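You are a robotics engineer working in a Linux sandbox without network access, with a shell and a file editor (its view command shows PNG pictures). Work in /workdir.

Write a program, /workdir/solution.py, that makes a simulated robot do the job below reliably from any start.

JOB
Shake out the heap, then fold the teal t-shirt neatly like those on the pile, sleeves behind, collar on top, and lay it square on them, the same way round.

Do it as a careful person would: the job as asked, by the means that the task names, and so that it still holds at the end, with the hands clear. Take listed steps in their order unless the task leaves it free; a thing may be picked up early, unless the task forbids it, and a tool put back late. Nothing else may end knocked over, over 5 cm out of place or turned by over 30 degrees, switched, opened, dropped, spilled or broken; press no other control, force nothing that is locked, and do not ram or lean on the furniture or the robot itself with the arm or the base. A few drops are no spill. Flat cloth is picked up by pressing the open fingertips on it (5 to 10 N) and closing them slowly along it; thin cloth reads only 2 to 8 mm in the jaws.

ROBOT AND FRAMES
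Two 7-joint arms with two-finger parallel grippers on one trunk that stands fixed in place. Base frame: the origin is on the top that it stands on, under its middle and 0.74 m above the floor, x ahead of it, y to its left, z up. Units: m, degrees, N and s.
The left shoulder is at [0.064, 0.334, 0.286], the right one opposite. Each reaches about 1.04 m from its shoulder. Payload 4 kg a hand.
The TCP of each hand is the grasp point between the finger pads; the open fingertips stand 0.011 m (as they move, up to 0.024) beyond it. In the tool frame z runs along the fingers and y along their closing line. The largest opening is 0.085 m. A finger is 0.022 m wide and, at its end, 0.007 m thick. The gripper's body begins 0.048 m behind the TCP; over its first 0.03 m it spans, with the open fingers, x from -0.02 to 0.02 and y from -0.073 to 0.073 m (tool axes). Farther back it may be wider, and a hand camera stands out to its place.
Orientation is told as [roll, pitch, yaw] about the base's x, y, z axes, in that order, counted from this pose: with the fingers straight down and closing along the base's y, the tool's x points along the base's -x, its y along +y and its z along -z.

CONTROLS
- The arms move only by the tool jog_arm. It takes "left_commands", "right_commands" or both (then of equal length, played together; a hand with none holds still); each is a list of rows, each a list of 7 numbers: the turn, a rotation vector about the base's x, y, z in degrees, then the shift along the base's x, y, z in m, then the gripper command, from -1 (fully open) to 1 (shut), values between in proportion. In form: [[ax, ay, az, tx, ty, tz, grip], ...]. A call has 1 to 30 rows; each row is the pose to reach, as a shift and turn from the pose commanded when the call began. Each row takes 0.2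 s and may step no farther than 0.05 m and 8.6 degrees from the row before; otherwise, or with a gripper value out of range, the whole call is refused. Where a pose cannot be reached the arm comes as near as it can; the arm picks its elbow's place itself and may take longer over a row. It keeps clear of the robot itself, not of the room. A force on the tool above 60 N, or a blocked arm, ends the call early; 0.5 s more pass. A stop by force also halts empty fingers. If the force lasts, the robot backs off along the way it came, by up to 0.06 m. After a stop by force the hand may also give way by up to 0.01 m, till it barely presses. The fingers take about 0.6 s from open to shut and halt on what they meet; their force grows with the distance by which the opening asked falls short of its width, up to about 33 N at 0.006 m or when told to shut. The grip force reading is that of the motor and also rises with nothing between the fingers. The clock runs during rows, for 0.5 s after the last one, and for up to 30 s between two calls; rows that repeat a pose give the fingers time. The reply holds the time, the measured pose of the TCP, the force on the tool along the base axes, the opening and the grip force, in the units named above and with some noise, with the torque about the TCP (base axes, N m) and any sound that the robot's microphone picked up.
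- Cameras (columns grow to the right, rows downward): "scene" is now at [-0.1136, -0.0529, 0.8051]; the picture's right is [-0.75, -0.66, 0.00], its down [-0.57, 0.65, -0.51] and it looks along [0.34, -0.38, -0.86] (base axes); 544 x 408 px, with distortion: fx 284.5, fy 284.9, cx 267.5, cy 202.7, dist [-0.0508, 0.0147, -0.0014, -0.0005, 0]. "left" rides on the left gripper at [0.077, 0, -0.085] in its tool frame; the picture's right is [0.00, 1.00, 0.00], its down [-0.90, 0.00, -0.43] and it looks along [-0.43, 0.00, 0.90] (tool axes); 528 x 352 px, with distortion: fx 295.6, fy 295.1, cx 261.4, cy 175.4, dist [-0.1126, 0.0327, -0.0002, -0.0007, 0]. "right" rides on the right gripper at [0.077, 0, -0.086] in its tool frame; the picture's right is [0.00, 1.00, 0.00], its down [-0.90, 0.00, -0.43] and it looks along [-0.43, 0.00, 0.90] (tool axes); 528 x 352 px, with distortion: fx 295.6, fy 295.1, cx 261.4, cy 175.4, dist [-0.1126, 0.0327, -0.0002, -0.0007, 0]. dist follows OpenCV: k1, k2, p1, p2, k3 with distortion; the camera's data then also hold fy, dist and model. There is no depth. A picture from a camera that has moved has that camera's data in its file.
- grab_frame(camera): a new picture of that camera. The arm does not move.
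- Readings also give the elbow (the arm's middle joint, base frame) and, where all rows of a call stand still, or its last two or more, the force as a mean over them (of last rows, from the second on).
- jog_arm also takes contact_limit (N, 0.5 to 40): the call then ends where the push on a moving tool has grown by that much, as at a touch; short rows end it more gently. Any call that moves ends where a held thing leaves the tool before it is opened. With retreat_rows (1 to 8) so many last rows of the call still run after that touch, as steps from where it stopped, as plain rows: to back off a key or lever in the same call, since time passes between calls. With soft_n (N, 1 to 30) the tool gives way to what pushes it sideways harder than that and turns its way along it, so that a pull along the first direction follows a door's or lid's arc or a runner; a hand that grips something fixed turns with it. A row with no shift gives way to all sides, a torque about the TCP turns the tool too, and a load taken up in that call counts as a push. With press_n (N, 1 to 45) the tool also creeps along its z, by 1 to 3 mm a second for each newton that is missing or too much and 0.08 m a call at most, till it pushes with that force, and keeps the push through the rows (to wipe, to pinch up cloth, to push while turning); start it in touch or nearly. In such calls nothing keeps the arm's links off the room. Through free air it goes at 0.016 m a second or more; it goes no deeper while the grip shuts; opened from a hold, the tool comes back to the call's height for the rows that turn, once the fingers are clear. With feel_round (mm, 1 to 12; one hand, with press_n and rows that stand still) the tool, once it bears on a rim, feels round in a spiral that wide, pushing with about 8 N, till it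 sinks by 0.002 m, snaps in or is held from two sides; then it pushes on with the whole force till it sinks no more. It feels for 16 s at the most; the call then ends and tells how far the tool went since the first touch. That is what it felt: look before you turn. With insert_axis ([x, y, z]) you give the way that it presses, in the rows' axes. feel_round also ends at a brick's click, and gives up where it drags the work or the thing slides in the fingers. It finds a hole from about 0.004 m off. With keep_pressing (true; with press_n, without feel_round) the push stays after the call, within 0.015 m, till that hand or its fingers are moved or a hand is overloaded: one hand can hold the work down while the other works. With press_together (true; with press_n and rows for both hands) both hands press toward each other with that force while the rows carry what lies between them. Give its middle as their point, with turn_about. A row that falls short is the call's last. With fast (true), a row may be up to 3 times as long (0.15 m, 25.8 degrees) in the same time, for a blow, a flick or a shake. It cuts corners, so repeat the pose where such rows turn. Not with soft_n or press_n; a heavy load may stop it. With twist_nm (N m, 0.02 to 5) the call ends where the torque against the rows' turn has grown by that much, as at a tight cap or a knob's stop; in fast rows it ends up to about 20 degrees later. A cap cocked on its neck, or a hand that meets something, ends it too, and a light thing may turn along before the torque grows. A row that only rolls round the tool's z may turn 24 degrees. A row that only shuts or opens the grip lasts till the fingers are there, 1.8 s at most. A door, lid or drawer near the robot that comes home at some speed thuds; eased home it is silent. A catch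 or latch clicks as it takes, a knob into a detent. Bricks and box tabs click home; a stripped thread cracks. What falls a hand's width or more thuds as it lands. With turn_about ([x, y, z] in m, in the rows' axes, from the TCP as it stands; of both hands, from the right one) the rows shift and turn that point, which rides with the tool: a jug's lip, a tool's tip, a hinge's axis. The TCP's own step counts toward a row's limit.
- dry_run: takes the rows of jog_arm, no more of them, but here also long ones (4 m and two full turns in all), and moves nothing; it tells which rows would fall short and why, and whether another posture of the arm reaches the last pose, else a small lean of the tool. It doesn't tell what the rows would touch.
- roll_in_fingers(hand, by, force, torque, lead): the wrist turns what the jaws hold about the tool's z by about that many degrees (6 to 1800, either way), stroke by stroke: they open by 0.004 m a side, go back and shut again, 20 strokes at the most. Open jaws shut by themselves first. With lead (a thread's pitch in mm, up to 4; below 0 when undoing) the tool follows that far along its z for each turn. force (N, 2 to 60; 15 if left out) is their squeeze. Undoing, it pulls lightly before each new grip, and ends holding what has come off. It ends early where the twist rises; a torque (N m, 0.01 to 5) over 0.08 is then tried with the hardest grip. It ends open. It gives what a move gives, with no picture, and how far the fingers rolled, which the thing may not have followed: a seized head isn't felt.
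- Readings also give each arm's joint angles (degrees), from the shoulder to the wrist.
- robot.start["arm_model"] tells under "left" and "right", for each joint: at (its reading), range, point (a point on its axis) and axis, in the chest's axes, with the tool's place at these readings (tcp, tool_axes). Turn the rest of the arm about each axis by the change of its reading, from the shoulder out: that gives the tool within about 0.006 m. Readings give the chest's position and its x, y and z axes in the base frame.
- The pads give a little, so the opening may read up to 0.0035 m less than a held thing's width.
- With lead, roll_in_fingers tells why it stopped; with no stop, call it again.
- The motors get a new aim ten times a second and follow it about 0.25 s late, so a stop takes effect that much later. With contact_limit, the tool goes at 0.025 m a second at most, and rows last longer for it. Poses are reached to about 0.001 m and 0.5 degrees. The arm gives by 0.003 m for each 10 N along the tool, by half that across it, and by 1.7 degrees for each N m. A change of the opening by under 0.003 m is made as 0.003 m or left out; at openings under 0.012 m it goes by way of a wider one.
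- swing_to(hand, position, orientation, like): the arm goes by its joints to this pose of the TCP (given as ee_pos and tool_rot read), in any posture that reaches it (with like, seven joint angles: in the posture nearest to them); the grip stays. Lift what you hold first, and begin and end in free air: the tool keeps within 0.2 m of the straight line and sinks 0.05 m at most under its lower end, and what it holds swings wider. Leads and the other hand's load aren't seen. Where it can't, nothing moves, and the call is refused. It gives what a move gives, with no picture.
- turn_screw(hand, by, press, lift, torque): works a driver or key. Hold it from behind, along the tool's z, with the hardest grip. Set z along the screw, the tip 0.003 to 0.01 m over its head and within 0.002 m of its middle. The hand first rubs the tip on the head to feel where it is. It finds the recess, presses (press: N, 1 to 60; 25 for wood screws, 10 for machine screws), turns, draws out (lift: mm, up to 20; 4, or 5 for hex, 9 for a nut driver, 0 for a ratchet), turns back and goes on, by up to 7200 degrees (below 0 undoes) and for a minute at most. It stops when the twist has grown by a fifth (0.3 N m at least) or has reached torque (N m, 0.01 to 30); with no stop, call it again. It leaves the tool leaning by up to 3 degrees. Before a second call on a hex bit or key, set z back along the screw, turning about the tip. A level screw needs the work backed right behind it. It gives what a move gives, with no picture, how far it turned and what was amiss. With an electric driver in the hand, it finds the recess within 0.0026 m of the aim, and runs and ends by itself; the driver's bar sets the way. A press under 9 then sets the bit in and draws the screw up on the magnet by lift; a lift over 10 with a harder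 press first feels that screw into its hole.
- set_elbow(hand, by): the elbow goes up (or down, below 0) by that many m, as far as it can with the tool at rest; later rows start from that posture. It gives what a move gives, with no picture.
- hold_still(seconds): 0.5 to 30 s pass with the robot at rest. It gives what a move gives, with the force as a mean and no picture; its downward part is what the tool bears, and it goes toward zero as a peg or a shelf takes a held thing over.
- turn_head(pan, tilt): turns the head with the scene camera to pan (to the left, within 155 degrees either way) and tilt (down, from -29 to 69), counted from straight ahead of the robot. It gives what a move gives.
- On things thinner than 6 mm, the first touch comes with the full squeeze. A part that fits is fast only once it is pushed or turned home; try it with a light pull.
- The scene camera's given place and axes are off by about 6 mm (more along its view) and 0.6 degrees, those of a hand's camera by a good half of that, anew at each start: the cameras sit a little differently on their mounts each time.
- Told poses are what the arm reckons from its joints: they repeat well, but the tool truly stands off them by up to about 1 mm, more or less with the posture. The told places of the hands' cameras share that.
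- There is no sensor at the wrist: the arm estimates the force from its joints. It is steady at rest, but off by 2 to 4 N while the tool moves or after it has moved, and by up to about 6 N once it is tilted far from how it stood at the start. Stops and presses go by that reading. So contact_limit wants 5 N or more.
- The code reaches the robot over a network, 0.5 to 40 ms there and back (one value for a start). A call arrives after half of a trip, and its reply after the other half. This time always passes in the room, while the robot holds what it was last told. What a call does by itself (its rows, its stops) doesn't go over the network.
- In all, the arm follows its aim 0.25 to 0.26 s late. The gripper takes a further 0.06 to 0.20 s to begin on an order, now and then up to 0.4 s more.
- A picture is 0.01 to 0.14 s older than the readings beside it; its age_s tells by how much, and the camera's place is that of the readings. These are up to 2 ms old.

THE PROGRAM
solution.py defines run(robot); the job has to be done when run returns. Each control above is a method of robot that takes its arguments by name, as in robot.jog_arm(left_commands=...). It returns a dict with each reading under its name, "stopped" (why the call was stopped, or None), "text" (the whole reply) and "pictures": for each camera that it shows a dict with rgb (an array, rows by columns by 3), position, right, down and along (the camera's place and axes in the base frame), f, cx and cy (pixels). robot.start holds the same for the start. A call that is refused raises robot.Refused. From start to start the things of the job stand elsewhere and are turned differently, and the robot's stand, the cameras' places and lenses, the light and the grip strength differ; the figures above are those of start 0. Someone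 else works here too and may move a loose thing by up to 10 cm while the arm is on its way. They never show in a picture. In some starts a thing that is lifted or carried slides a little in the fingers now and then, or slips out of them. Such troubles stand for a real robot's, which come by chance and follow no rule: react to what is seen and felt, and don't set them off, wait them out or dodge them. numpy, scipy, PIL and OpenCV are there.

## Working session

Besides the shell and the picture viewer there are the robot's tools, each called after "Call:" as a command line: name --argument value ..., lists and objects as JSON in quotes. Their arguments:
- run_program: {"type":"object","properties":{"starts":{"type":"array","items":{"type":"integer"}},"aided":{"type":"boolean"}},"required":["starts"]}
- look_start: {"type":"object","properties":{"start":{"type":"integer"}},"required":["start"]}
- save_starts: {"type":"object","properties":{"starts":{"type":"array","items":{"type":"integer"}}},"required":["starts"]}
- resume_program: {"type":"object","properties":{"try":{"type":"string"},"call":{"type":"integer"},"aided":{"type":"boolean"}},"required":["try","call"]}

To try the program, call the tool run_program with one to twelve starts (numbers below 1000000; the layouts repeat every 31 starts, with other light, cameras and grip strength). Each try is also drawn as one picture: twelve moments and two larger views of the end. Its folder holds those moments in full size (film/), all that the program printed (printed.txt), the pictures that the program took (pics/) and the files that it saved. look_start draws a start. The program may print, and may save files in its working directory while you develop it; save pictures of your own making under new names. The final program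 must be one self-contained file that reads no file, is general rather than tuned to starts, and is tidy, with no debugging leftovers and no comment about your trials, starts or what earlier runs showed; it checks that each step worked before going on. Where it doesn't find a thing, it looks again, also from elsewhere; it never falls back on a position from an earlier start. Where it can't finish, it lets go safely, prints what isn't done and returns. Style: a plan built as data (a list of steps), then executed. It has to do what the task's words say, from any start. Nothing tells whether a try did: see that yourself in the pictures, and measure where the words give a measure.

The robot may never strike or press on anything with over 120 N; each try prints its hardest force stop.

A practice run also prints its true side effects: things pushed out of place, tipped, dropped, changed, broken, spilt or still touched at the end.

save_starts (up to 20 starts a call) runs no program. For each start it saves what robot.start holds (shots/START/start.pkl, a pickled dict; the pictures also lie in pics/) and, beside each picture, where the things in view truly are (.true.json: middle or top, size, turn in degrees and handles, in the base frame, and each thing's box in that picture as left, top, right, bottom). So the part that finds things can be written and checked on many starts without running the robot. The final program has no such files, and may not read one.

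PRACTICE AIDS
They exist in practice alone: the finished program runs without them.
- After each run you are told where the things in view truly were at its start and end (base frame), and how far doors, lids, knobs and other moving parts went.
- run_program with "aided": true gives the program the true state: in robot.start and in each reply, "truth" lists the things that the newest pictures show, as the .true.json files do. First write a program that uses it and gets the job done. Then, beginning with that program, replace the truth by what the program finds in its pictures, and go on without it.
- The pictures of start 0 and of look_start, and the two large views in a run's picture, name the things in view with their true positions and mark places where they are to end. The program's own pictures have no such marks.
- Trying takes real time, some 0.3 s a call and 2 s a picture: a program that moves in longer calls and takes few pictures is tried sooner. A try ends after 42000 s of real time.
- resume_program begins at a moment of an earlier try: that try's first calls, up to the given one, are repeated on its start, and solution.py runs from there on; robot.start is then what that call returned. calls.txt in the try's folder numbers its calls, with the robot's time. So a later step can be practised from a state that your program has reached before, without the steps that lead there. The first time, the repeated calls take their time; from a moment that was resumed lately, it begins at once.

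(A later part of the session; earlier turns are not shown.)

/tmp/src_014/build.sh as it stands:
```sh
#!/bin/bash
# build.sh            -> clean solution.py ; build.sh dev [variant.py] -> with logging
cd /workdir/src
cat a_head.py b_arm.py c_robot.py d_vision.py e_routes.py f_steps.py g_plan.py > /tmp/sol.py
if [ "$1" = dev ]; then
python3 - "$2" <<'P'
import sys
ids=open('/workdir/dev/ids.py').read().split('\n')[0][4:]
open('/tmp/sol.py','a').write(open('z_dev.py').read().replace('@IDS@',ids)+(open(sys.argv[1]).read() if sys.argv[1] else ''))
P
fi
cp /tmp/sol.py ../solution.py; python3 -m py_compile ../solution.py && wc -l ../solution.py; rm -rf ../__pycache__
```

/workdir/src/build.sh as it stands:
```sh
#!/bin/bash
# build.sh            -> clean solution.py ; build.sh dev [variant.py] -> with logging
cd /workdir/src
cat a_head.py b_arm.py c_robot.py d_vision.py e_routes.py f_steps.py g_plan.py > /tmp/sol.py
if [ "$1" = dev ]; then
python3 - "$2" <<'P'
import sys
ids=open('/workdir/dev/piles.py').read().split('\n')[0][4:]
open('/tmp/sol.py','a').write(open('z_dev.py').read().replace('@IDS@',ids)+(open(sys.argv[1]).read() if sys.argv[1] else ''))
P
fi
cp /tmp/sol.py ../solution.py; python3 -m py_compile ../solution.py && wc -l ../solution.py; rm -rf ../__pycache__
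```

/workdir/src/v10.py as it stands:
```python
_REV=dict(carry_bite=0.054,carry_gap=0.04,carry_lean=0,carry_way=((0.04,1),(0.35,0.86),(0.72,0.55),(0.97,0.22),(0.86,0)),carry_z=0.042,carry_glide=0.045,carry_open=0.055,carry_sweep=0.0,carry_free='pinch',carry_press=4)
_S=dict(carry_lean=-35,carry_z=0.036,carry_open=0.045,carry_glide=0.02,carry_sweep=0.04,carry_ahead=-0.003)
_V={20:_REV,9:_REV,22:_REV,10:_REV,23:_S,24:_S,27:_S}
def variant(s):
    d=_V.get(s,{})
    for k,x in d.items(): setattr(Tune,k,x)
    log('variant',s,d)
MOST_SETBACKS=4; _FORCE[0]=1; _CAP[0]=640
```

```bash
cd /workdir/src; cat f_steps.py; cat t_mock.py
```

```text
# ---------------------------------------------------------------- the steps

STRETCH_FORCE = 5.0
SHAKE = [(0.1, -0.03), (-0.01, 0.005)] * 2 + [(0.0, 0.0)] * 3       # out and up, row by row
MOVED = 0.03
PRINT_AREA = 0.002          # of the print on a folded shirt, at the least
DOT_AREA = 0.0003           # this much of its lower dots shows that the front is up
PRINT_REACH = 0.24          # from the hem to just beyond the lowest dot
ALL_LAYERS = 0.0045         # the least that a pinch through both halves reads
NEAT = 0.025                # how far size and edges may differ from the pile's


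def ring(middle, radius):
    return middle + radius * heading(np.arange(0, 360, 30))


def bounds(points, margin):
    """Points round a cloud of points, a margin out from it."""
    ways = heading(np.arange(0, 360, 30))
    return points[(points @ ways.T).argmax(0)] + margin * ways


def neck_points(frame, s):
    """Where to take a shirt by its collar, which lies at s and points along the frame."""
    return [Corner(frame.at(s + 0.008, t), -heading(frame.angle)) for t in (0.064, -0.064)]


class Job:
    """What is known of the scene, and the steps that the plan is made of."""

    def __init__(self, robot):
        self.rig = Rig(robot)
        self.table = self.pile = self.pile_view = None
        self.home = None            # where the pile stood at first
        self.place = None           # where it has to stand for both hands to reach it
        self.around = None          # points round the shirt, as last seen or laid
        self.shaken_lay = None      # where to lay it once it is shaken out
        self.flat_lays = {}         # where to lay it for folding, going forward or not
        self.view = None            # the newest view from above
        self.laid = None            # the frame along which it was last laid, from the hem
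        self.flat = None            # the shirt's own frame, once it lies flat
        self.outline = None         # its edge, but for what the pile confuses
        self.folded = None          # its box, once it is folded
        self.taut = None            # how much of a hem's width it was last held by
        self.strip = None           # its length before it was folded in half
        self.handles = None         # two points to take it by, should it have to be shaken anew
        self.on_pile = False        # whether its hem half lies on the pile
        self.deeper = 0.0           # how much farther in to pinch, after a miss

    # ---- looking

    def look(self, points, angle=0.0, height=CLOTH_HEIGHT, shun=None):
        hand = self.rig.stand_over(points, shun)
        middle = (points.min(0) + points.max(0)) / 2
        self.view = TopView(self.rig.picture(hand), Frame(middle, angle), height)
        return self.view, hand

    def survey(self):
        """Find the table and all teal cloth with the head's camera; gives points round the cloth."""
        rig = self.rig
        pan, tilt = rig.state['head pan, tilt']
        for turn in (None, 0, 50, -50, 100, -100):
            if turn is not None:
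                rig.travel({hand: rig.rests(hand)[-1] for hand in HANDS})
                rig.call('turn_head', pan=float(np.clip(pan + turn, -150, 150)), tilt=tilt)
            picture = rig.picture('scene')
            view = TopView(picture, Frame(np.zeros(2), 0.0), 0.02, half=1.0, cell=0.005)
            cloth = np.any([np.zeros_like(view.clear)] + view.pieces(view.teal), 0)
            if view.area(cloth) > 0.025 and norm(np.ptp(view.xy[cloth], axis=0)) > 0.3:
                self.table = self.table or find_table(picture)
                return bounds(view.xy[cloth], 0.04)
        raise Trouble("I can't see the heap and the pile")

    def folded_in(self, view, near):
        """The cells of the folded, printed shirt that lies nearest to a place."""
        found = [whole for whole in view.garments()
                 if view.area(whole & view.printed) > PRINT_AREA and view.area(whole) < 0.075]
        if not found:
            raise Trouble("I can't make out a folded shirt", 'find')
        return min(found, key=lambda whole: norm(view.xy[whole].mean(0) - near))

    def measure_pile(self, near):
        """Find the pile's edges from above and, the first time, its height by touch."""
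        view, _ = self.look(ring(near, 0.19), height=0.03)
        near = view.xy[self.folded_in(view, near)].mean(0)
        top = self.pile.top if self.pile else self.rig.feel_height(near)
        if top < 0.01:
            raise Trouble("the pile isn't where I saw it", 'find')
        view = TopView(view.picture, view.frame, 0.7 * top)
        whole = self.folded_in(view, near)
        to_collar = view.xy[whole].mean(0) - view.xy[whole & view.printed].mean(0)
        self.pile = replace(fit_box(view.outline(whole), bearing(to_collar), 20), top=top)
        self.pile_view = TopView(view.picture, self.pile, top, half=0.13)

    def shirt_in(self, view):
        """The loose shirt's cells, with those of the pile if it touches that."""
        pile = view.covered_by(self.pile, 0.012)
        parts = [part for part in view.pieces(view.cloth) if view.area(part & ~pile) > 0.004]
        if not parts:
            raise Trouble("I can't see the shirt", 'find')
        return parts[0]

    def look_at_shirt(self, angle=0.0, height=CLOTH_HEIGHT):
        """A view of the whole shirt, taken anew from elsewhere if some of it is hidden."""
        shun = None
        for _ in range(3):
            view, hand = self.look(self.around, angle, height, shun)
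            shirt = self.shirt_in(view)
            loose = shirt & ~view.covered_by(self.pile, 0.012)
            self.around = bounds(view.xy[shirt if self.on_pile else loose], 0.03)
            rim = view.morph(loose, cv2.MORPH_DILATE, 0.006) & ~view.morph(shirt, cv2.MORPH_DILATE, 0.002)
            if (~view.clear[rim]).mean() < 0.15:
                break
            shun = hand if shun is None else None
        outline = view.outline(shirt)
        self.outline = outline[~view.sample(view.covered_by(self.pile, 0.01), outline)]
        return view, shirt

    def front_is_up(self, view, shirt, hem):
        """Whether the print's lower dots show where they can't be the pile's; s runs from the hem."""
        s, t = hem.of(view.xy)
        own = ~view.covered_by(self.pile, 0.03) | (s < PRINT_REACH) & (np.abs(t) < 0.1)
        return view.area(view.lower_print & shirt & own) > DOT_AREA

    def out(self, side, station):
        """How far the flat shirt's edge lies from its axis."""
        s, t = self.flat.of(self.outline)
        return farthest(side * t, s, station)

    def centre(self, stations):
        """Set the shirt's frame at its collar, midway between its sides."""
        for _ in range(2):
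            self.flat = Frame(self.flat.at(self.flat.of(self.outline)[0].min()), self.flat.angle)
            middles = np.array([(self.out(1, s) - self.out(-1, s)) / 2 for s in stations])
            s, t = stations[np.isfinite(middles)], middles[np.isfinite(middles)]
            if len(s) < 2:
                raise Trouble("I can't make out the shirt's sides", 'shake')
            if self.on_pile:
                s, t = np.c_[np.array([s, t]), np.tile(self.flat.of(self.laid.origin), (2, 1)).T]
            slope = np.mean((s - s.mean()) * t) / (s.var() + 0.001)
            self.flat = Frame(self.flat.at(0.0, t.mean() - slope * s.mean()),
                              self.flat.angle + np.degrees(np.arctan(slope)))

    def hem_at(self, side, least):
        """How far along the shirt one of its hem's corners lies."""
        s, t = self.flat.of(self.outline)
        return s[np.argmax(np.where(side * t > least, s + side * t, -1))]

    def shift_under(self, hand, xy):
        """By about how much the cloth round a point lies otherwise than in the last view."""
        then = self.view
        now = TopView(self.rig.picture(hand), Frame(xy, 0.0), then.height, half=0.1)
        seen = now.clear & then.sample(then.clear & ~then.covered_by(self.pile, 0.02), now.xy)
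        differ = (now.teal != then.sample(then.teal, now.xy)) & seen & ~now.covered_by(self.pile, 0.02)
        return 2 * now.cell * ndimage.distance_transform_edt(differ)[norm(now.xy - xy) < 0.04].max()

    def free_corners(self, view, shirt):
        beside = ~view.covered_by(self.pile, 0.02)
        return [corner for corner in corners(view.outline(shirt)) if view.sample(beside, corner.point)]

    # ---- handling

    def hold(self):
        """The middle between the hands, the way that they face and their distance."""
        left, right = (self.rig.pose(hand)[:3] for hand in HANDS)
        return np.array([*(left + right) / 2, bearing(left - right) - 90, norm(left - right)])

    def route_on(self, keys):
        """A route that goes on from where the hands are, with the cameras on the same sides."""
        for hand, track in keys.items():
            pose = self.rig.pose(hand)
            turn = 180 * round((pose[3] - track[0].yaw) / 180)
            here = Key(pose[:3], pose[3], lean=pose[4:], freedom='fixed')
            keys[hand] = [here] + [replace(key, yaw=key.yaw + turn) for key in track]
        return solve(keys, self.pile, turns=(0,))

    def stretch(self, lay):
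        """Draw the hands apart till the cloth is taut; gives the hold."""
        for attempt in range(4):
            hold = self.hold()
            wider = hold_keys([[*hold[:4], lay.width + 0.1]], turn=lay.turn())
            self.rig.play(self.rig.rows(self.route_on(wider), 1), contact_limit=STRETCH_FORCE)
            self.check_hold(HANDS, 'drawn taut')
            if self.hold()[4] > 0.93 * lay.width or attempt and self.hold()[4] < hold[4] + 0.012:
                break
        return self.hold()

    def check_hold(self, hands, when):
        if not all(self.rig.holds(hand) for hand in hands):
            raise Trouble(f'the shirt slipped out as it was {when}', 'shake')

    def shake(self, hold, slack):
        rows, frame = {}, Frame(np.zeros(2), hold[3])
        way = np.sign(frame.of(EASIEST - hold[:2])[0]) or 1.0
        for hand, inward in zip(HANDS, (-slack / 2, slack / 2)):
            moves = [lifted(frame.at(way * out, inward), up) for out, up in SHAKE]
            rows[hand] = np.r_[self.rig.pose(hand), 0] + np.pad(moves, ((0, 0), (0, 4)))
        self.rig.arrive(rows, fast=True)
        self.check_hold(HANDS, 'shaken')

    def grasp(self, route, firm=True):
        """Go over a route's pinches, see that the cloth is still there and take it."""
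        self.rig.approach(route)
        for hand, keys in route.keys.items():
            if self.shift_under(hand, keys[1].point[:2]) > MOVED:
                raise Trouble('the shirt has been moved', 'find')
        self.rig.pinch(route, firm)

    def shake_and_lay(self, lay, route, lift_count):
        """Pick the shirt up by two points, draw it taut, shake it and lay it down."""
        rig = self.rig
        self.grasp(route)
        self.laid, self.on_pile, self.handles = lay.frame, False, None
        self.around = bounds(lay.frame.at(*mirrored(FLAT_EDGE * [lay.run / SHIRT_LENGTH, 1]).T), 0.04)
        rig.follow(route, 2, lift_count)
        rig.raise_elbows()
        hold = self.stretch(lay)
        for _ in range(1 if hold[4] > 0.25 else Tune.more_shakes):
            self.shake(hold, 0.012)
        lay = replace(lay, width=hold[4] - 0.008)
        rig.follow(self.route_on(lay.lay_keys(self.pile, hold[3])), 1)
        return hold[4]

    def run_tracks(self, tracks, firm=True):
        route = solve_either(tracks, self.pile)
        self.grasp(route, firm)
        self.rig.follow(route, 2)

    def push_pile(self, goal):
        route = solve_either([push_track(self.pile, goal)])
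        self.rig.approach(route)
        self.rig.follow(route, 1)
        self.pile = replace(self.pile, origin=self.pile.at(self.pile.of(goal.origin)[0]))

    def let_go(self):
        """Put down what the hands hold, open them and raise them clear of the cloth."""
        rig = self.rig
        holding = [hand for hand in HANDS if rig.holds(hand)]
        keys = {}
        for hand in HANDS:
            pose = rig.pose(hand)
            here = Key(pose[:3], pose[3], max(rig.gap[hand], 0.035), pose[4:])
            keys[hand] = [replace(here, point=lifted(pose[:2], max(pose[2], HOVER)))] * 4
            if hand in holding:
                low = replace(here, point=lifted(pose[:2], min(pose[2], 0.1)), gap=0.0)
                keys[hand] = [low] + release_keys(low, 0.035)
        rig.play(rig.rows(self.route_on(keys), 1))
        if holding:
            self.around = ring(np.mean([rig.pose(hand)[:2] for hand in holding], 0), 0.3)

    # ---- steps

    def rest(self):
        if not self.rig.travel({hand: self.rig.rests(hand)[2] for hand in HANDS}):
            raise Trouble("the arms don't get to their rests")

    def find(self):
        view, _ = self.look(self.survey(), height=0.03)
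        whole = self.folded_in(view, self.pile.origin if self.pile else view.frame.origin)
        self.measure_pile(view.xy[whole].mean(0))
        self.home, self.handles = self.home or self.pile, None
        self.around = bounds(view.xy[self.shirt_in(view) & ~view.covered_by(self.pile, 0.025)], 0.04)
        self.place = plan_pile_place(self.pile)
        self.flat_lays = {forward: plan_flat_lay(self.table, self.pile, self.place, forward)
                          for forward in (True, False)}
        self.shaken_lay = any(self.flat_lays.values()) and plan_shaken_lay(self.table, self.pile, self.flat_lays)
        if not self.shaken_lay:
            raise Trouble('there is no room to spread the shirt')

    def shake_out(self):
        view, shirt = self.look_at_shirt()
        lay, grips = self.shaken_lay, self.handles
        if grips is None or self.deeper > 0.02:
            pairs = sorted(itertools.combinations(self.free_corners(view, shirt), 2),
                           key=lambda pair: -norm(pair[0].point - pair[1].point))
            if not pairs:
                raise Trouble("I can't see two corners to take the shirt by", 'find')
            grips = pairs[0]
        grips = np.array([corner.point + (Tune.tip_inset + self.deeper) * corner.inward for corner in grips])
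        if self.handles and norm(grips[0] - grips[1]) < 0.2:
            lay = replace(lay, drop=SHIRT_LENGTH - 0.01, width=norm(grips[0] - grips[1]))
        route, count = min((lay.route(order, self.pile, 60) for order in (grips, grips[::-1])),
                           key=lambda option: option[0].cost)
        self.shake_and_lay(lay, route, count)

    def spread(self):
        view, shirt = self.look_at_shirt(self.laid.angle)
        s, t = self.laid.of(self.outline)
        low = s < s.min() + 0.12
        hem = np.array([self.outline[low][np.argmax(side * t[low] - 1.3 * s[low])] for side in (1, -1)])
        if not 0.15 < norm(hem[0] - hem[1]) < 0.37:
            raise Trouble("the hem doesn't lie out straight", 'shake')
< truncated lines 294-313 >
...) or abs(self.taut - 1) > 0.11:
            raise Trouble("the shirt doesn't lie flat", 'shake')
        s, t = self.flat.of(view.xy)
        if view.area(view.printed & shirt & (s < 0.22) & (np.abs(t) < 0.1)) > PRINT_AREA / 2:
            raise Trouble('the shirt lies face up', 'shake' if self.on_pile else 'spread')

    def edge(self, side, station, crease):
        """Where a side's edge can be pinched on the table, and the crease to fold it about."""
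        out = np.nan_to_num(self.out(side, station), nan=0.13)
        outs = np.arange(0.1, out, 0.001)
        held = max(outs[self.table.outside(self.flat.at(station, side * outs)) < -0.018], default=0.1)
        return station, held - self.deeper, crease

    def fold_side(self, side):
        half = self.pile.width / 2
        if self.on_pile:
            tucked = np.nan_to_num(max(Tune.least_out - self.out(side, Tune.pile_at), 0))
            edges = [self.edge(side, Tune.pile_at, half + Tune.pile_crease - tucked / 2)]
        else:
            hem, edges = self.hem_at(side, 0.1), []
            for s, seen_at, crease, expected in ((SLEEVE_AT, SLEEVE_AT, Tune.sleeve_crease, -0.004),
                                                 (hem - 0.018, hem - 0.038, Tune.hem_crease, -0.004)):
                wide = self.out(-side, seen_at) - half - expected       # the other side, if it is folded
                edges.append(self.edge(side, s, half + crease - (wide if abs(wide) < 0.035 else 0.0)))
        self.run_tracks(side_tracks(self.flat, side, edges, self.pile, self.on_pile), firm=False)
        self.handles = neck_points(Frame(self.flat.origin, self.flat.angle + 180), -0.01)
        self.look_at_shirt(self.flat.angle)

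    def trim(self):
        """Tuck in what still sticks out beyond the strip's sides."""
        half, stations = self.pile.width / 2, np.arange(0.04, 0.16 if self.on_pile else 0.42, 0.01)
        for _ in range(Tune.trims):
            if not self.on_pile:
                self.centre(np.arange(0.23, 0.39, 0.02))
            out, side, station = max((np.nan_to_num(self.out(side, s)), side, s)
                                     for side in (1, -1) for s in stations)
            if out < half + Tune.trim:
                return
            edge = self.edge(side, station, half + Tune.trim_crease)
            self.run_tracks(side_tracks(self.flat, side, [edge], self.pile), firm=False)
            self.look_at_shirt(self.flat.angle)

    def fold_half(self):
        self.centre(np.arange(0.05, 0.15 if self.on_pile else 0.39, 0.02))
        s, t = self.flat.of(self.outline)
        shoulders = []
        for side in (1, -1):
            out = min(Tune.half_t, np.nan_to_num(self.out(side, 0.05), nan=1) - 0.014)
            shoulders.append((s[np.abs(t - side * out) < 0.003].min() + self.deeper / 2, side * out))
        self.strip = None if self.on_pile else np.mean([self.hem_at(side, 0.04) for side in (1, -1)])
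        self.run_tracks(half_tracks(self.flat, shoulders, self.pile, self.strip))
        self.around = ring(self.pile.origin if self.on_pile else self.flat.at(FOLDED_AT), 0.17)
        self.handles = None

    def measure_folded(self):
        view, _ = self.look_at_shirt(self.flat.angle, 0.018)
        whole = self.folded_in(view, self.flat.at(FOLDED_AT))
        self.folded = fit_box(view.outline(whole), self.flat.angle)
        self.handles = neck_points(self.folded, self.folded.length / 2)
        if max(abs(self.folded.length - self.pile.length), abs(self.folded.width - self.pile.width)) > Tune.neat:
            raise Trouble("it hasn't come out the size of those on the pile", 'shake')

    def fetch_pile(self):
        """See where the pile stands now, and draw it nearer if one hand can't reach it there."""
        self.measure_pile(self.pile.origin)
        if abs(self.pile.of(self.place.origin)[0]) > 0.04:
            self.push_pile(self.place)
            self.measure_pile(self.pile.origin)

    def stack(self):
        route = solve_either(carry_tracks(self.folded, self.pile, self.strip - self.deeper), self.pile)
        self.grasp(route, firm=False)
        if not self.deeper and min(self.rig.state[hand + '_width'] for hand in HANDS) < ALL_LAYERS:
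            raise Missed('a hand caught only the upper layers')
        if Tune.carry_press:
            self.rig.follow(route, 2, -3)
            self.rig.unpinch(route, Tune.carry_press)
            self.rig.follow(route, -1)
        else:
            self.rig.follow(route, 2)

    def check_stack(self):
        pile = self.pile
        self.around, self.on_pile = ring(pile.origin, 0.19), True
        self.handles = neck_points(pile, pile.length / 2)
        view, _ = self.look(self.around, pile.angle, pile.top + 0.018)
        overhang = pile.outside(view.outline(self.folded_in(view, pile.origin))).max()
        top, misfit = view.locate(self.pile_view)
        along, aside = pile.of(top.origin)
        self.result = overhang, (along, aside), wrap(top.angle - pile.angle), misfit
        faults = {'something sticks out': overhang / 0.017,
                  "it lies off the pile's edges": max(abs(along - 0.005), abs(aside)) / 0.023,
                  'it lies askew': abs(wrap(top.angle - pile.angle)) / 10,
                  "it isn't smooth": misfit / 0.25}
        worst = max(faults, key=faults.get)
        if faults[worst] > 1:
            raise Trouble(worst, 'shake')

    def return_pile(self):
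        for _ in range(2):
            if self.home is None or abs(self.pile.of(self.home.origin)[0]) < 0.04:
                return
            self.push_pile(self.home)
            view, _ = self.look(ring(self.pile.origin, 0.19), self.pile.angle, self.pile.top)
            self.pile = replace(self.pile, origin=view.xy[self.folded_in(view, self.pile.origin)].mean(0))
"""python3 t_mock.py starts... : runs ../solution.py (dev build) on a kinematic mock"""
import sys,os,time,pickle,glob,json; sys.path.insert(0,'/workdir/dev')
from common import truth,load,loadpic
import numpy as np, cv2
SRC=open('/workdir/solution.py').read()
TAB=pickle.load(open('/workdir/dev/tables.pkl','rb'))
HEAP=np.array([(0.13,0),(0.11,0.05),(0.085,0.055),(0.06,0.08),(0.02,0.065),(-0.04,0.06),(-0.08,0.045),(-0.07,0.015),(-0.12,0.005),(-0.095,-0.075),(-0.075,-0.07),(-0.05,-0.087),(0.03,-0.095),(0.08,-0.075)])
def half(p): return np.array(list(p)+[(s,-t) for s,t in p[::-1]])
FLAT=half([(0.008,0),(0,0.055),(0.02,0.095),(0.06,0.16),(0.11,0.22),(0.18,0.2),(0.19,0.16),(0.415,0.16)])
SHAKEN=half([(0.03,0),(0.03,0.16),(0.22,0.165),(0.27,0.21),(0.33,0.21),(0.28,0.08),(0.24,0)])
DOTS=[((0.0,0),(230,225,50)),((0.02,-0.034),(40,170,90)),((0.06,-0.034),(45,125,220)),((0.08,0),(140,80,200)),((0.06,0.034),(200,60,65)),((0.02,0.034),(240,130,70))]
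def terms(G,a,pile):
    g=type('g',(),G)
    body=g.gap_between(a.balls[...,:-1,:],g.ARM_RADII[:-1],g.BODY_BALLS[:,:3],g.BODY_BALLS[:,3])
    own=(g.norm(a.balls[...,:7,:]-a.shoulder)-g.ARM_RADII[:7]-0.07).min(-1)
    low=(a.balls[...,2:6,2]-g.ARM_RADII[2:6]).min(-1)
    return 'span %.2f bend %.0f twist %.0f rad %.2f body %.3f own %.3f low %.3f'%(a.span,a.bend,a.twist,a.radius,body,own,low)
def mock(s):
    os.makedirs(f'/tmp/mock/{s}',exist_ok=True); os.chdir(f'/tmp/mock/{s}')
    for f in glob.glob('*.png'): os.remove(f)
    G={}; exec(SRC,G); g=type('g',(),G); Frame,R=G['Frame'],G['Rotation']
    tr=truth(s); p=[t for t in tr if 'folded' in t['name'] and t['centre'][2]>0.02][0]
    pile=G['Box'](np.array(p['centre'][:2]),p['yaw']+90,0.222,0.184,0.04)
    oc=np.array([t for t in tr if t['name']=='teal t-shirt'][0]['own_corners'])[:,:2]
    W=dict(frame=Frame(oc[2:].mean(0),G['bearing'](oc[3]-oc[2])),poly=HEAP,dots=None,taut=0.41)
    class Refused(Exception): pass
    class Rob:
        def __init__(self):
            self.start=dict(load(s),truth=tr); self.st={k:v for k,v in self.start.items() if k not in ('pictures','truth')}; self.t=0; self.cpu=time.process_time()
        def axes(self,h): return R.from_euler('xyz',self.st[h+'_tool_rot'],degrees=True).as_matrix()*[-1,1,-1]
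        def put(self,h,pos,ax):
            st=self.st; st[h+'_ee_pos']=list(map(float,pos)); st[h+'_tool_rot']=R.from_matrix(ax*[-1,1,-1]).as_euler('xyz',degrees=True).tolist()
            lean=np.degrees(np.arccos(np.clip(-ax[2,2],-1,1)))*G['unit'](-ax[:2,2]); pose=np.r_[pos-G['tcp_shift'](ax),0,lean]
            x,y,_=ax[:,0]@G['tool_axes'](pose); pose[3]=-np.degrees(np.arctan2(y,x)); a=G['Arm'](h,pose)
            st[h+'_elbow']=a.elbow.tolist(); st[h+'_joint angles']=[0,10,0,90,0,80,float(a.twist)*(-1 if h=='left' else 1)]
            return a
        def out(self,dt,stopped=None,**k):
            self.t+=dt+time.process_time()-self.cpu; self.st['time_s']=self.t; o=dict(self.st,stopped=stopped,text='',**k); self.cpu=time.process_time(); return o
        def swing_to(self,hand,position,orientation,like):
            a=self.put(hand,position,R.from_euler('xyz',orientation,degrees=True).as_matrix()*[-1,1,-1]); return self.out(5)
        def set_elbow(self,**k): return self.out(2)
        def turn_head(self,**k): return self.out(1)
        def hold_still(self,seconds): return self.out(seconds)
        def jog_arm(self,fast=False,press_n=None,contact_limit=None,**k):
            c={h[:-9]:np.array(v) for h,v in k.items() if h.endswith('_commands')}; n=len(next(iter(c.values()))); m=3 if fast else 1; stopped=None
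            base={h:(np.array(self.st[h+'_ee_pos']),self.axes(h)) for h in c}
            for h,rows in c.items():
                if len(rows)!=n or n>30: raise Refused('count')
                r=np.vstack([np.zeros(7),rows]); q=R.from_rotvec(r[:,:3],degrees=True)
                if np.linalg.norm(np.diff(r[:,3:6],axis=0),axis=1).max()>0.05*m or np.degrees((q[1:]*q[:-1].inv()).magnitude()).max()>8.6*m: raise Refused('step too far')
            worst=0
            for i in range(n):
                A={h:self.put(h,base[h][0]+c[h][i,3:6],R.from_rotvec(c[h][i,:3],degrees=True).as_matrix()@base[h][1]) if h in c else self.put(h,np.array(self.st[h+'_ee_pos']),self.axes(h)) for h in ('left','right')}
                v=[float(A[h].strain(None if G['_STEP'][0] in ('fetch','return') else pile)) for h in A]+[float(A['left'].crowding(A['right'].balls))]
                if max(v)>worst: worst=max(v); why=np.round(v,1).tolist(),i,n,G['_STEP'][0],terms(G,A['left' if v[0]>v[1] else 'right'],pile)
                if contact_limit and len(c)==1 and self.st[list(c)[0]+'_ee_pos'][2]<0.067: h=list(c)[0]; self.st[h+'_ee_pos'][2]=0.066; stopped='force'; break
                if contact_limit and len(c)==2 and np.linalg.norm(np.subtract(self.st['left_ee_pos'],self.st['right_ee_pos']))>W['taut']-0.035: stopped='force'; break
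            if worst>4: G['log']('   MOCK strain l,r,crowd',why)
            for h in c:
                gap=(1-c[h][-1,6])*0.0425; self.st[h+'_width']=max(gap,0.004); self.st[h+'_gripper_force']=30 if gap<1e-4 else 0
            return self.out(0.2*n+0.5+(2 if press_n or contact_limit else 0),stopped)
        def grab_frame(self,camera):
            if camera=='scene': return self.out(0,pictures=self.start['pictures'])
            t=time.process_time()
            d=dict(self.start['pictures'][camera]); ax=self.axes(camera); ca=ax@G['HAND_CAMERA_AXES']; ca/=np.linalg.norm(ca,axis=0)
            d.update(position=np.array(self.st[camera+'_ee_pos'])+ax@G['HAND_CAMERA'],right=ca[:,0],down=ca[:,1],along=ca[:,2])
            im=np.zeros_like(d['rgb']); im[:]=(190,155,105); d['rgb']=im; P=G['Picture'](d,np.zeros((0,3)),[],False)
            def poly(xy,z,col):
                xy=np.vstack([np.linspace(a,b,12) for a,b in zip(xy,np.roll(xy,-1,0))]); px=P.pixels(G['lifted'](xy,z)); px=px[px[:,0]>-9000]
                if len(px)>2: cv2.fillPoly(im,[np.round(px*16).astype(np.int32)],col,cv2.LINE_AA,4)
            def dots(f,z):
                for (a,b),col in DOTS: poly(G['ring'](f.at(a,b),0.018),z,col)
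            poly(pile.at(*(np.array([(1,1),(1,-1),(-1,-1),(-1,1)])*[0.111,0.092]).T),0.03,(65,170,170)); dots(Frame(pile.at(-0.015),pile.angle+180),0.04)
            xy=W['frame'].at(*W['poly'].T); z=W.get('z',0.008)
            poly(xy,z,(65,170,170))
            if W['dots']: dots(W['dots'],z)
            self.cpu+=time.process_time()-t
            return self.out(0,pictures={camera:d})
    Rob.Refused=Refused
    J=G['Job']; sal=J.shake_and_lay
    def sal2(self,lay,*a,**k):
        W['taut']=lay.width+0.01; o=sal(self,lay,*a,**k); W.update(frame=lay.frame if lay.run<0.35 else Frame(lay.frame.at(0.035),lay.frame.angle),poly=SHAKEN if lay.run<0.35 else FLAT,dots=None)
        if lay.run<0.35 and ((self.rig_first_left_is_3)!=lay.forward): W['dots']=Frame(lay.frame.at(0.2),lay.frame.angle+180)
        return o
    J.shake_and_lay=sal2
    pin=G['Rig'].pinch
    def pin2(self,route,*a,**k):
        job=G['_JOB'][0]; step=G['_STEP'][0]
        if os.environ.get('KEYS')==step:
            for h,ps in route.poses.items():
                for q in ps: a_=G['Arm'](h,q); G['log']('   MOCK key',h[0],np.round(q[:3],2).tolist(),np.round(q[3:]).tolist(),round(float(a_.strain(pile)),1),terms(G,a_,pile))
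        if step=='shake': job.rig_first_left_is_3=bool(np.linalg.norm(route.poses['left'][1,:2]-oc[3])<0.06)
        if 'side' in step:
            k_=1 if 'left' in step else -1; q=W['poly'].copy(); q[:,1]=k_*np.minimum(k_*q[:,1],0.092); W['poly']=q
        if step=='half':
            f=Frame(pile.at(-0.34),pile.angle) if job.on_pile else W['frame']; W.update(frame=Frame(f.at(0.34),f.angle),poly=np.array([(1,1),(1,-1),(-1,-1),(-1,1)])*[0.112,0.092],dots=Frame(f.at(0.325),f.angle+180),z=0.06 if job.on_pile else 0.02)
        if step=='stack': W.update(frame=pile,dots=Frame(pile.at(-0.015),pile.angle+180),z=0.06)
        return pin(self,route,*a,**k)
    G['Rig'].pinch=pin2
    pp=J.push_pile
    def pp2(self,goal):
        pp(self,goal); pile.origin=self.pile.origin
        if G['_STEP'][0]=='return': W.update(dots=Frame(pile.at(-0.015),pile.angle+180))
    J.push_pile=pp2
    ron=J.route_on
    def ron2(self,keys):
        r=ron(self,keys)
        if os.environ.get('KEYS')=='on':
            for h,ps in r.poses.items():
                for q in ps: a_=G['Arm'](h,q); G['log']('   MOCK key',h[0],np.round(q[:3],2).tolist(),np.round(q[3:]).tolist(),round(float(a_.strain(pile)),1),terms(G,a_,pile))
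        return r
    J.route_on=ron2
    try: G['run'](Rob())
    except Exception as e:
        import traceback; G['log']('CRASH',traceback.format_exc())
    return s
if __name__=='__main__':
    from multiprocessing import Pool
    cv2.setNumThreads(1)
    L=[int(a) for a in sys.argv[1:]] or list(range(31))
    for s in Pool(2).imap(mock,L):
        lines=open(f'/tmp/mock/{s}/log.txt').read().split('\n')
        print(s,'t',lines[-2].split()[0] if lines[-2].split() else '','routes',' '.join(l.split()[3] for l in lines if ' route ' in l),*['\n     '+l[15:190] for l in lines if 'TROUBLE' in l or 'MOCK' in l or 'Error' in l])
```

```bash
cd /workdir/src; sed -n 288,316p f_steps.py; ./build.sh dev v10.py; time OMP_NUM_THREADS=1 OPENBLAS_NUM_THREADS=1 python3 t_mock.py 5 13 17 0 28 20 9 22 10 23 24 27
```

```text
        view, shirt = self.look_at_shirt(self.laid.angle)
        s, t = self.laid.of(self.outline)
        low = s < s.min() + 0.12
        hem = np.array([self.outline[low][np.argmax(side * t[low] - 1.3 * s[low])] for side in (1, -1)])
        if not 0.15 < norm(hem[0] - hem[1]) < 0.37:
            raise Trouble("the hem doesn't lie out straight", 'shake')
        face_up = self.front_is_up(view, shirt, Frame(hem.mean(0), bearing(hem[0] - hem[1]) - 90))
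        _, lay, route, count = spreads(hem, face_up, self.flat_lays, self.pile, self.deeper)
        if not lay:
            raise Trouble('the hem lies where the hands cannot get at it', 'shake')
        self.taut = self.shake_and_lay(lay, route, count) / lay.width
        self.flat, self.laid = lay.frame, Frame(lay.frame.at(lay.run), lay.frame.angle + 180)
        self.on_pile = lay.on_pile

    def measure_flat(self):
        view, shirt = self.look_at_shirt(self.flat.angle)
        s, t = self.flat.of(self.outline)
        self.handles = [Corner(self.outline[np.argmax(side * t - 0.5 * s - (s > s.min() + 0.2))],
                               heading(self.flat.angle - 70 * side)) for side in (1, -1)]
        self.centre(np.r_[0.012, 0.02, 0.028, np.arange(0.23, 0.39, 0.02)[:0 if self.on_pile else None]])
        widths = np.array([self.out(1, s) + self.out(-1, s) for s in (0.06, 0.12, 0.25, 0.3, 0.36)])
        if self.on_pile:
            length, least = self.flat.of(self.laid.origin)[0] + 0.06, [0.18, 0.27, 0, 0, 0]
        else:
            length, least = np.mean([self.hem_at(side, 0.1) for side in (1, -1)]), [0.22, 0.31, 0.27, 0.27, 0.26]
        if length < 0.38 or (widths < least).any() or abs(self.taut - 1) > 0.11:
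            raise Trouble("the shirt doesn't lie flat", 'shake')
        s, t = self.flat.of(view.xy)
        if view.area(view.printed & shirt & (s < 0.22) & (np.abs(t) < 0.1)) > PRINT_AREA / 2:
1833 ../solution.py
Giving up, as I can't see the shirt. Not done: find the heap and the pile; shake out the heap; have the pile where it stood; lay the shirt out face down; see that it lies flat; fold one side and its sleeve onto the back; fold the other side onto the back; tuck in what sticks out; fold it in half, collar on top; have the pile within reach of both hands; see that it has the pile's size; lay it square on the pile; see that it lies square on the pile; leave the pile where it stood; take the hands away
Giving up, as I can't see the shirt. Not done: find the heap and the pile; shake out the heap; have the pile where it stood; lay the shirt out face down; see that it lies flat; fold one side and its sleeve onto the back; fold the other side onto the back; tuck in what sticks out; fold it in half, collar on top; have the pile within reach of both hands; see that it has the pile's size; lay it square on the pile; see that it lies square on the pile; leave the pile where it stood; take the hands away
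Giving up, as I can't see the shirt. Not done: find the heap and the pile; shake out the heap; have the pile where it stood; lay the shirt out face down; see that it lies flat; fold one side and its sleeve onto the back; fold the other side onto the back; tuck in what sticks out; fold it in half, collar on top; have the pile within reach of both hands; see that it has the pile's size; lay it square on the pile; see that it lies square on the pile; leave the pile where it stood; take the hands away
Giving up, as I can't make out a folded shirt. Not done: find the heap and the pile; shake out the heap; have the pile where it stood; lay the shirt out face down; see that it lies flat; fold one side and its sleeve onto the back; fold the other side onto the back; tuck in what sticks out; fold it in half, collar on top; have the pile within reach of both hands; see that it has the pile's size; lay it square on the pile; see that it lies square on the pile; leave the pile where it stood; take the hands away
Giving up, as I can't see the shirt. Not done: find the heap and the pile; shake out the heap; have the pile where it stood; lay the shirt out face down; see that it lies flat; fold one side and its sleeve onto the back; fold the other side onto the back; tuck in what sticks out; fold it in half, collar on top; have the pile within reach of both hands; see that it has the pile's size; lay it square on the pile; see that it lies square on the pile; leave the pile where it stood; take the hands away
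Giving up, as I can't see the shirt. Not done: find the heap and the pile; shake out the heap; have the pile where it stood; lay the shirt out face down; see that it lies flat; fold one side and its sleeve onto the back; fold the other side onto the back; tuck in what sticks out; fold it in half, collar on top; have the pile within reach of both hands; see that it has the pile's size; lay it square on the pile; see that it lies square on the pile; leave the pile where it stood; take the hands away
Giving up, as I can't see the shirt. Not done: find the heap and the pile; shake out the heap; have the pile where it stood; lay the shirt out face down; see that it lies flat; fold one side and its sleeve onto the back; fold the other side onto the back; tuck in what sticks out; fold it in half, collar on top; have the pile within reach of both hands; see that it has the pile's size; lay it square on the pile; see that it lies square on the pile; leave the pile where it stood; take the hands away
Giving up, as I can't see the shirt. Not done: find the heap and the pile; shake out the heap; have the pile where it stood; lay the shirt out face down; see that it lies flat; fold one side and its sleeve onto the back; fold the other side onto the back; tuck in what sticks out; fold it in half, collar on top; have the pile within reach of both hands; see that it has the pile's size; lay it square on the pile; see that it lies square on the pile; leave the pile where it stood; take the hands away
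Giving up, as I can't see the shirt. Not done: find the heap and the pile; shake out the heap; have the pile where it stood; lay the shirt out face down; see that it lies flat; fold one side and its sleeve onto the back; fold the other side onto the back; tuck in what sticks out; fold it in half, collar on top; have the pile within reach of both hands; see that it has the pile's size; lay it square on the pile; see that it lies square on the pile; leave the pile where it stood; take the hands away
Giving up, as I can't see the shirt. Not done: find the heap and the pile; shake out the heap; have the pile where it stood; lay the shirt out face down; see that it lies flat; fold one side and its sleeve onto the back; fold the other side onto the back; tuck in what sticks out; fold it in half, collar on top; have the pile within reach of both hands; see that it has the pile's size; lay it square on the pile; see that it lies square on the pile; leave the pile where it stood; take the hands away
Giving up, as I can't see the shirt. Not done: find the heap and the pile; shake out the heap; have the pile where it stood; lay the shirt out face down; see that it lies flat; fold one side and its sleeve onto the back; fold the other side onto the back; tuck in what sticks out; fold it in half, collar on top; have the pile within reach of both hands; see that it has the pile's size; lay it square on the pile; see that it lies square on the pile; leave the pile where it stood; take the hands away
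Giving up, as I can't see the shirt. Not done: find the heap and the pile; shake out the heap; have the pile where it stood; lay the shirt out face down; see that it lies flat; fold one side and its sleeve onto the back; fold the other side onto the back; tuck in what sticks out; fold it in half, collar on top; have the pile within reach of both hands; see that it has the pile's size; lay it square on the pile; see that it lies square on the pile; leave the pile where it stood; take the hands away
5 t 328.3 routes 0.0 2.5 8.2 0.6 0.9 6.7 14.6 14.4 
     OUBLE a hand caught only the upper layers -> None l w0.0040 g30 z0.042 F[0.0, 0.0, 0.0] r w0.0040 g30 z0.040 F[0.0, 0.0, 0.0] 
     OUBLE the shirt has been moved -> find l w0.0350 g0 z0.170 F[0.0, 0.0, 0.0] r w0.0850 g0 z0.169 F[0.0, 0.0, 0.0] 
     OUBLE I can't see the shirt -> find l w0.0350 g0 z0.170 F[0.0, 0.0, 0.0] r w0.0850 g0 z0.395 F[0.0, 0.0, 0.0] 
     OUBLE I can't see the shirt -> find l w0.0350 g0 z0.170 F[0.0, 0.0, 0.0] r w0.0850 g0 z0.395 F[0.0, 0.0, 0.0] 
     OUBLE I can't see the shirt -> find l w0.0350 g0 z0.170 F[0.0, 0.0, 0.0] r w0.0850 g0 z0.395 F[0.0, 0.0, 0.0]
13 t 327.5 routes 0.0 1.6 8.0 0.7 0.9 7.0 13.6 13.0 
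     OUBLE a hand caught only the upper layers -> None l w0.0040 g30 z0.042 F[0.0, 0.0, 0.0] r w0.0040 g30 z0.040 F[0.0, 0.0, 0.0] 
     OUBLE the shirt has been moved -> find l w0.0350 g0 z0.170 F[0.0, 0.0, 0.0] r w0.0850 g0 z0.169 F[0.0, 0.0, 0.0] 
     OUBLE I can't see the shirt -> find l w0.0350 g0 z0.170 F[0.0, 0.0, 0.0] r w0.0850 g0 z0.395 F[0.0, 0.0, 0.0] 
     OUBLE I can't see the shirt -> find l w0.0350 g0 z0.170 F[0.0, 0.0, 0.0] r w0.0850 g0 z0.395 F[0.0, 0.0, 0.0] 
     OUBLE I can't see the shirt -> find l w0.0350 g0 z0.170 F[0.0, 0.0, 0.0] r w0.0850 g0 z0.395 F[0.0, 0.0, 0.0]
17 t 332.9 routes 0.0 1.4 7.6 0.7 0.7 6.8 13.5 11.5 
     OUBLE a hand caught only the upper layers -> None l w0.0040 g30 z0.042 F[0.0, 0.0, 0.0] r w0.0040 g30 z0.041 F[0.0, 0.0, 0.0] 
     OUBLE the shirt has been moved -> find l w0.0350 g0 z0.170 F[0.0, 0.0, 0.0] r w0.0850 g0 z0.169 F[0.0, 0.0, 0.0] 
     OUBLE I can't see the shirt -> find l w0.0350 g0 z0.169 F[0.0, 0.0, 0.0] r w0.0850 g0 z0.395 F[0.0, 0.0, 0.0] 
     OUBLE I can't see the shirt -> find l w0.0350 g0 z0.169 F[0.0, 0.0, 0.0] r w0.0850 g0 z0.395 F[0.0, 0.0, 0.0] 
     OUBLE I can't see the shirt -> find l w0.0350 g0 z0.169 F[0.0, 0.0, 0.0] r w0.0850 g0 z0.395 F[0.0, 0.0, 0.0]
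0 t 367.6 routes 0.0 10.6 11.6 1.0 0.8 8.1 0.0 20.0 16.6 0.0 
     OUBLE a hand caught only the upper layers -> None l w0.0040 g30 z0.040 F[0.0, 0.0, 0.0] r w0.0040 g30 z0.042 F[0.0, 0.0, 0.0] 
     OUBLE the shirt has been moved -> find l w0.0350 g0 z0.169 F[0.0, 0.0, 0.0] r w0.0850 g0 z0.170 F[0.0, 0.0, 0.0] 
     OUBLE I can't see the shirt -> find l w0.0350 g0 z0.168 F[0.0, 0.0, 0.0] r w0.0850 g0 z0.395 F[0.0, 0.0, 0.0] 
     OUBLE I can't see the shirt -> find l w0.0350 g0 z0.168 F[0.0, 0.0, 0.0] r w0.0850 g0 z0.395 F[0.0, 0.0, 0.0] 
     OUBLE I can't see the shirt -> find l w0.0350 g0 z0.168 F[0.0, 0.0, 0.0] r w0.0850 g0 z0.395 F[0.0, 0.0, 0.0] 
      MOCK strain l,r,crowd ([0.0, 19.5, 0.0], 13, 28, 'find', 'span 0.50 bend 56 twist 34 rad 0.50 body 0.045 own 0.348 low 0.040')
28 t 378.7 routes 0.0 12.4 2.6 0.6 0.2 7.3 0.0 37.3 37.4 0.2 
     OUBLE a hand caught only the upper layers -> None l w0.0040 g30 z0.042 F[0.0, 0.0, 0.0] r w0.0040 g30 z0.041 F[0.0, 0.0, 0.0] 
     OUBLE the shirt has been moved -> find l w0.0850 g0 z0.169 F[0.0, 0.0, 0.0] r w0.0350 g0 z0.170 F[0.0, 0.0, 0.0] 
     OUBLE I can't see the shirt -> find l w0.0850 g0 z0.168 F[0.0, 0.0, 0.0] r w0.0850 g0 z0.395 F[0.0, 0.0, 0.0] 
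     OUBLE I can't see the shirt -> find l w0.0850 g0 z0.168 F[0.0, 0.0, 0.0] r w0.0850 g0 z0.395 F[0.0, 0.0, 0.0] 
     OUBLE I can't see the shirt -> find l w0.0850 g0 z0.168 F[0.0, 0.0, 0.0] r w0.0850 g0 z0.395 F[0.0, 0.0, 0.0] 
      MOCK strain l,r,crowd ([0.2, 19.5, 0.0], 13, 16, 'find', 'span 0.55 bend 63 twist 33 rad 0.55 body 0.042 own 0.393 low 0.040') 
      MOCK strain l,r,crowd ([0.2, 19.5, 0.0], 0, 16, 'find', 'span 0.50 bend 56 twist 37 rad 0.50 body 0.044 own 0.354 low 0.040')
20 t 380.8 routes 0.0 1.6 5.1 7.9 9.1 11.7 0.0 52.4 53.1 0.2 
      MOCK strain l,r,crowd ([0.1, 5.8, 0.0], 1, 5, 'right side', 'span 0.72 bend 86 twist -102 rad 0.70 body 0.032 own 0.589 low 0.166') 
      MOCK strain l,r,crowd ([0.0, 4.4, 0.0], 0, 5, 'right side', 'span 0.72 bend 78 twist -104 rad 0.72 body 0.026 own 0.607 low 0.062') 
     OUBLE a hand caught only the upper layers -> None l w0.0040 g30 z0.040 F[0.0, 0.0, 0.0] r w0.0040 g30 z0.041 F[0.0, 0.0, 0.0] 
     OUBLE the shirt has been moved -> find l w0.0350 g0 z0.168 F[0.0, 0.0, 0.0] r w0.0850 g0 z0.169 F[0.0, 0.0, 0.0] 
     OUBLE I can't see the shirt -> find l w0.0350 g0 z0.169 F[0.0, 0.0, 0.0] r w0.0850 g0 z0.395 F[0.0, 0.0, 0.0] 
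     OUBLE I can't see the shirt -> find l w0.0350 g0 z0.270 F[0.0, 0.0, 0.0] r w0.0850 g0 z0.395 F[0.0, 0.0, 0.0] 
     OUBLE I can't see the shirt -> find l w0.0350 g0 z0.270 F[0.0, 0.0, 0.0] r w0.0850 g0 z0.395 F[0.0, 0.0, 0.0]
9 t 384.2 routes 0.0 2.1 5.5 5.4 6.0 10.1 0.0 23.7 23.5 0.6 
      MOCK strain l,r,crowd ([23.3, 0.1, 0.3], 3, 4, 'stack', 'span 0.25 bend 25 twist -59 rad 0.25 body 0.046 own 0.123 low 0.063') 
      MOCK strain l,r,crowd ([23.3, 0.1, 0.3], 0, 5, 'stack', 'span 0.25 bend 25 twist -59 rad 0.25 body 0.046 own 0.123 low 0.063') 
     OUBLE a hand caught only the upper layers -> None l w0.0040 g30 z0.040 F[0.0, 0.0, 0.0] r w0.0040 g30 z0.042 F[0.0, 0.0, 0.0] 
     OUBLE the shirt has been moved -> find l w0.0850 g0 z0.169 F[0.0, 0.0, 0.0] r w0.0350 g0 z0.169 F[0.0, 0.0, 0.0] 
     OUBLE I can't see the shirt -> find l w0.0850 g0 z0.270 F[0.0, 0.0, 0.0] r w0.0850 g0 z0.395 F[0.0, 0.0, 0.0] 
     OUBLE I can't see the shirt -> find l w0.0850 g0 z0.270 F[0.0, 0.0, 0.0] r w0.0850 g0 z0.395 F[0.0, 0.0, 0.0] 
     OUBLE I can't see the shirt -> find l w0.0850 g0 z0.270 F[0.0, 0.0, 0.0] r w0.0850 g0 z0.395 F[0.0, 0.0, 0.0] 
      MOCK strain l,r,crowd ([0.0, 19.5, 0.0], 13, 28, 'find', 'span 0.57 bend 65 twist 42 rad 0.57 body 0.040 own 0.424 low 0.040')
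22 t 361.5 routes 0.0 2.1 11.9 2.2 1.9 11.3 0.0 22.9 22.3 0.0 
      MOCK strain l,r,crowd ([57.3, 0.0, 0.0], 4, 17, 'spread', 'span 0.23 bend 33 twist 47 rad 0.22 body 0.042 own 0.067 low 0.081') 
      MOCK strain l,r,crowd ([0.7, 5.2, 0.9], 3, 4, 'stack', 'span 0.26 bend 22 twist -125 rad 0.26 body 0.052 own 0.185 low 0.063') 
      MOCK strain l,r,crowd ([0.7, 5.2, 0.9], 0, 5, 'stack', 'span 0.26 bend 22 twist -125 rad 0.26 body 0.052 own 0.185 low 0.063') 
     OUBLE a hand caught only the upper layers -> None l w0.0040 g30 z0.042 F[0.0, 0.0, 0.0] r w0.0040 g30 z0.040 F[0.0, 0.0, 0.0] 
     OUBLE the shirt has been moved -> find l w0.0350 g0 z0.170 F[0.0, 0.0, 0.0] r w0.0850 g0 z0.169 F[0.0, 0.0, 0.0] 
     OUBLE I can't make out a folded shirt -> find l w0.0350 g0 z0.170 F[0.0, 0.0, 0.0] r w0.0850 g0 z0.395 F[0.0, 0.0, 0.0] 
     OUBLE I can't make out a folded shirt -> find l w0.0350 g0 z0.170 F[0.0, 0.0, 0.0] r w0.0850 g0 z0.395 F[0.0, 0.0, 0.0] 
     OUBLE I can't make out a folded shirt -> find l w0.0350 g0 z0.170 F[0.0, 0.0, 0.0] r w0.0850 g0 z0.395 F[0.0, 0.0, 0.0]
10 t 334.5 routes 0.0 1.3 8.0 0.6 0.8 6.9 19.1 17.4 
     OUBLE a hand caught only the upper layers -> None l w0.0040 g30 z0.042 F[0.0, 0.0, 0.0] r w0.0040 g30 z0.041 F[0.0, 0.0, 0.0] 
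     OUBLE the shirt has been moved -> find l w0.0350 g0 z0.170 F[0.0, 0.0, 0.0] r w0.0850 g0 z0.170 F[0.0, 0.0, 0.0] 
     OUBLE I can't see the shirt -> find l w0.0350 g0 z0.169 F[0.0, 0.0, 0.0] r w0.0850 g0 z0.395 F[0.0, 0.0, 0.0] 
     OUBLE I can't see the shirt -> find l w0.0350 g0 z0.169 F[0.0, 0.0, 0.0] r w0.0850 g0 z0.395 F[0.0, 0.0, 0.0] 
     OUBLE I can't see the shirt -> find l w0.0350 g0 z0.169 F[0.0, 0.0, 0.0] r w0.0850 g0 z0.395 F[0.0, 0.0, 0.0]
23 t 327.4 routes 0.0 1.9 7.4 0.3 0.9 8.6 11.0 11.0 
     OUBLE a hand caught only the upper layers -> None l w0.0040 g30 z0.042 F[0.0, 0.0, 0.0] r w0.0040 g30 z0.040 F[0.0, 0.0, 0.0] 
     OUBLE the shirt has been moved -> find l w0.0350 g0 z0.170 F[0.0, 0.0, 0.0] r w0.0850 g0 z0.169 F[0.0, 0.0, 0.0] 
     OUBLE I can't see the shirt -> find l w0.0350 g0 z0.170 F[0.0, 0.0, 0.0] r w0.0850 g0 z0.395 F[0.0, 0.0, 0.0] 
     OUBLE I can't see the shirt -> find l w0.0350 g0 z0.170 F[0.0, 0.0, 0.0] r w0.0850 g0 z0.395 F[0.0, 0.0, 0.0] 
     OUBLE I can't see the shirt -> find l w0.0350 g0 z0.170 F[0.0, 0.0, 0.0] r w0.0850 g0 z0.395 F[0.0, 0.0, 0.0]
24 t 338.3 routes 0.0 2.2 8.1 0.6 0.4 8.7 11.8 12.5 
     OUBLE a hand caught only the upper layers -> None l w0.0040 g30 z0.042 F[0.0, 0.0, 0.0] r w0.0040 g30 z0.040 F[0.0, 0.0, 0.0] 
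     OUBLE the shirt has been moved -> find l w0.0350 g0 z0.170 F[0.0, 0.0, 0.0] r w0.0850 g0 z0.169 F[0.0, 0.0, 0.0] 
     OUBLE I can't see the shirt -> find l w0.0350 g0 z0.170 F[0.0, 0.0, 0.0] r w0.0850 g0 z0.395 F[0.0, 0.0, 0.0] 
     OUBLE I can't see the shirt -> find l w0.0350 g0 z0.170 F[0.0, 0.0, 0.0] r w0.0850 g0 z0.395 F[0.0, 0.0, 0.0] 
     OUBLE I can't see the shirt -> find l w0.0350 g0 z0.170 F[0.0, 0.0, 0.0] r w0.0850 g0 z0.395 F[0.0, 0.0, 0.0]
27 t 338.5 routes 0.0 2.5 6.5 0.4 0.4 12.4 12.5 11.2 
     OUBLE a hand caught only the upper layers -> None l w0.0040 g30 z0.042 F[0.0, 0.0, 0.0] r w0.0040 g30 z0.041 F[0.0, 0.0, 0.0] 
     OUBLE the shirt has been moved -> find l w0.0350 g0 z0.170 F[0.0, 0.0, 0.0] r w0.0850 g0 z0.169 F[0.0, 0.0, 0.0] 
     OUBLE I can't see the shirt -> find l w0.0350 g0 z0.170 F[0.0, 0.0, 0.0] r w0.0850 g0 z0.395 F[0.0, 0.0, 0.0] 
     OUBLE I can't see the shirt -> find l w0.0350 g0 z0.170 F[0.0, 0.0, 0.0] r w0.0850 g0 z0.395 F[0.0, 0.0, 0.0] 
     OUBLE I can't see the shirt -> find l w0.0350 g0 z0.170 F[0.0, 0.0, 0.0] r w0.0850 g0 z0.395 F[0.0, 0.0, 0.0]
real	4m41.006s
user	8m38.745s
sys	0m35.924s
```

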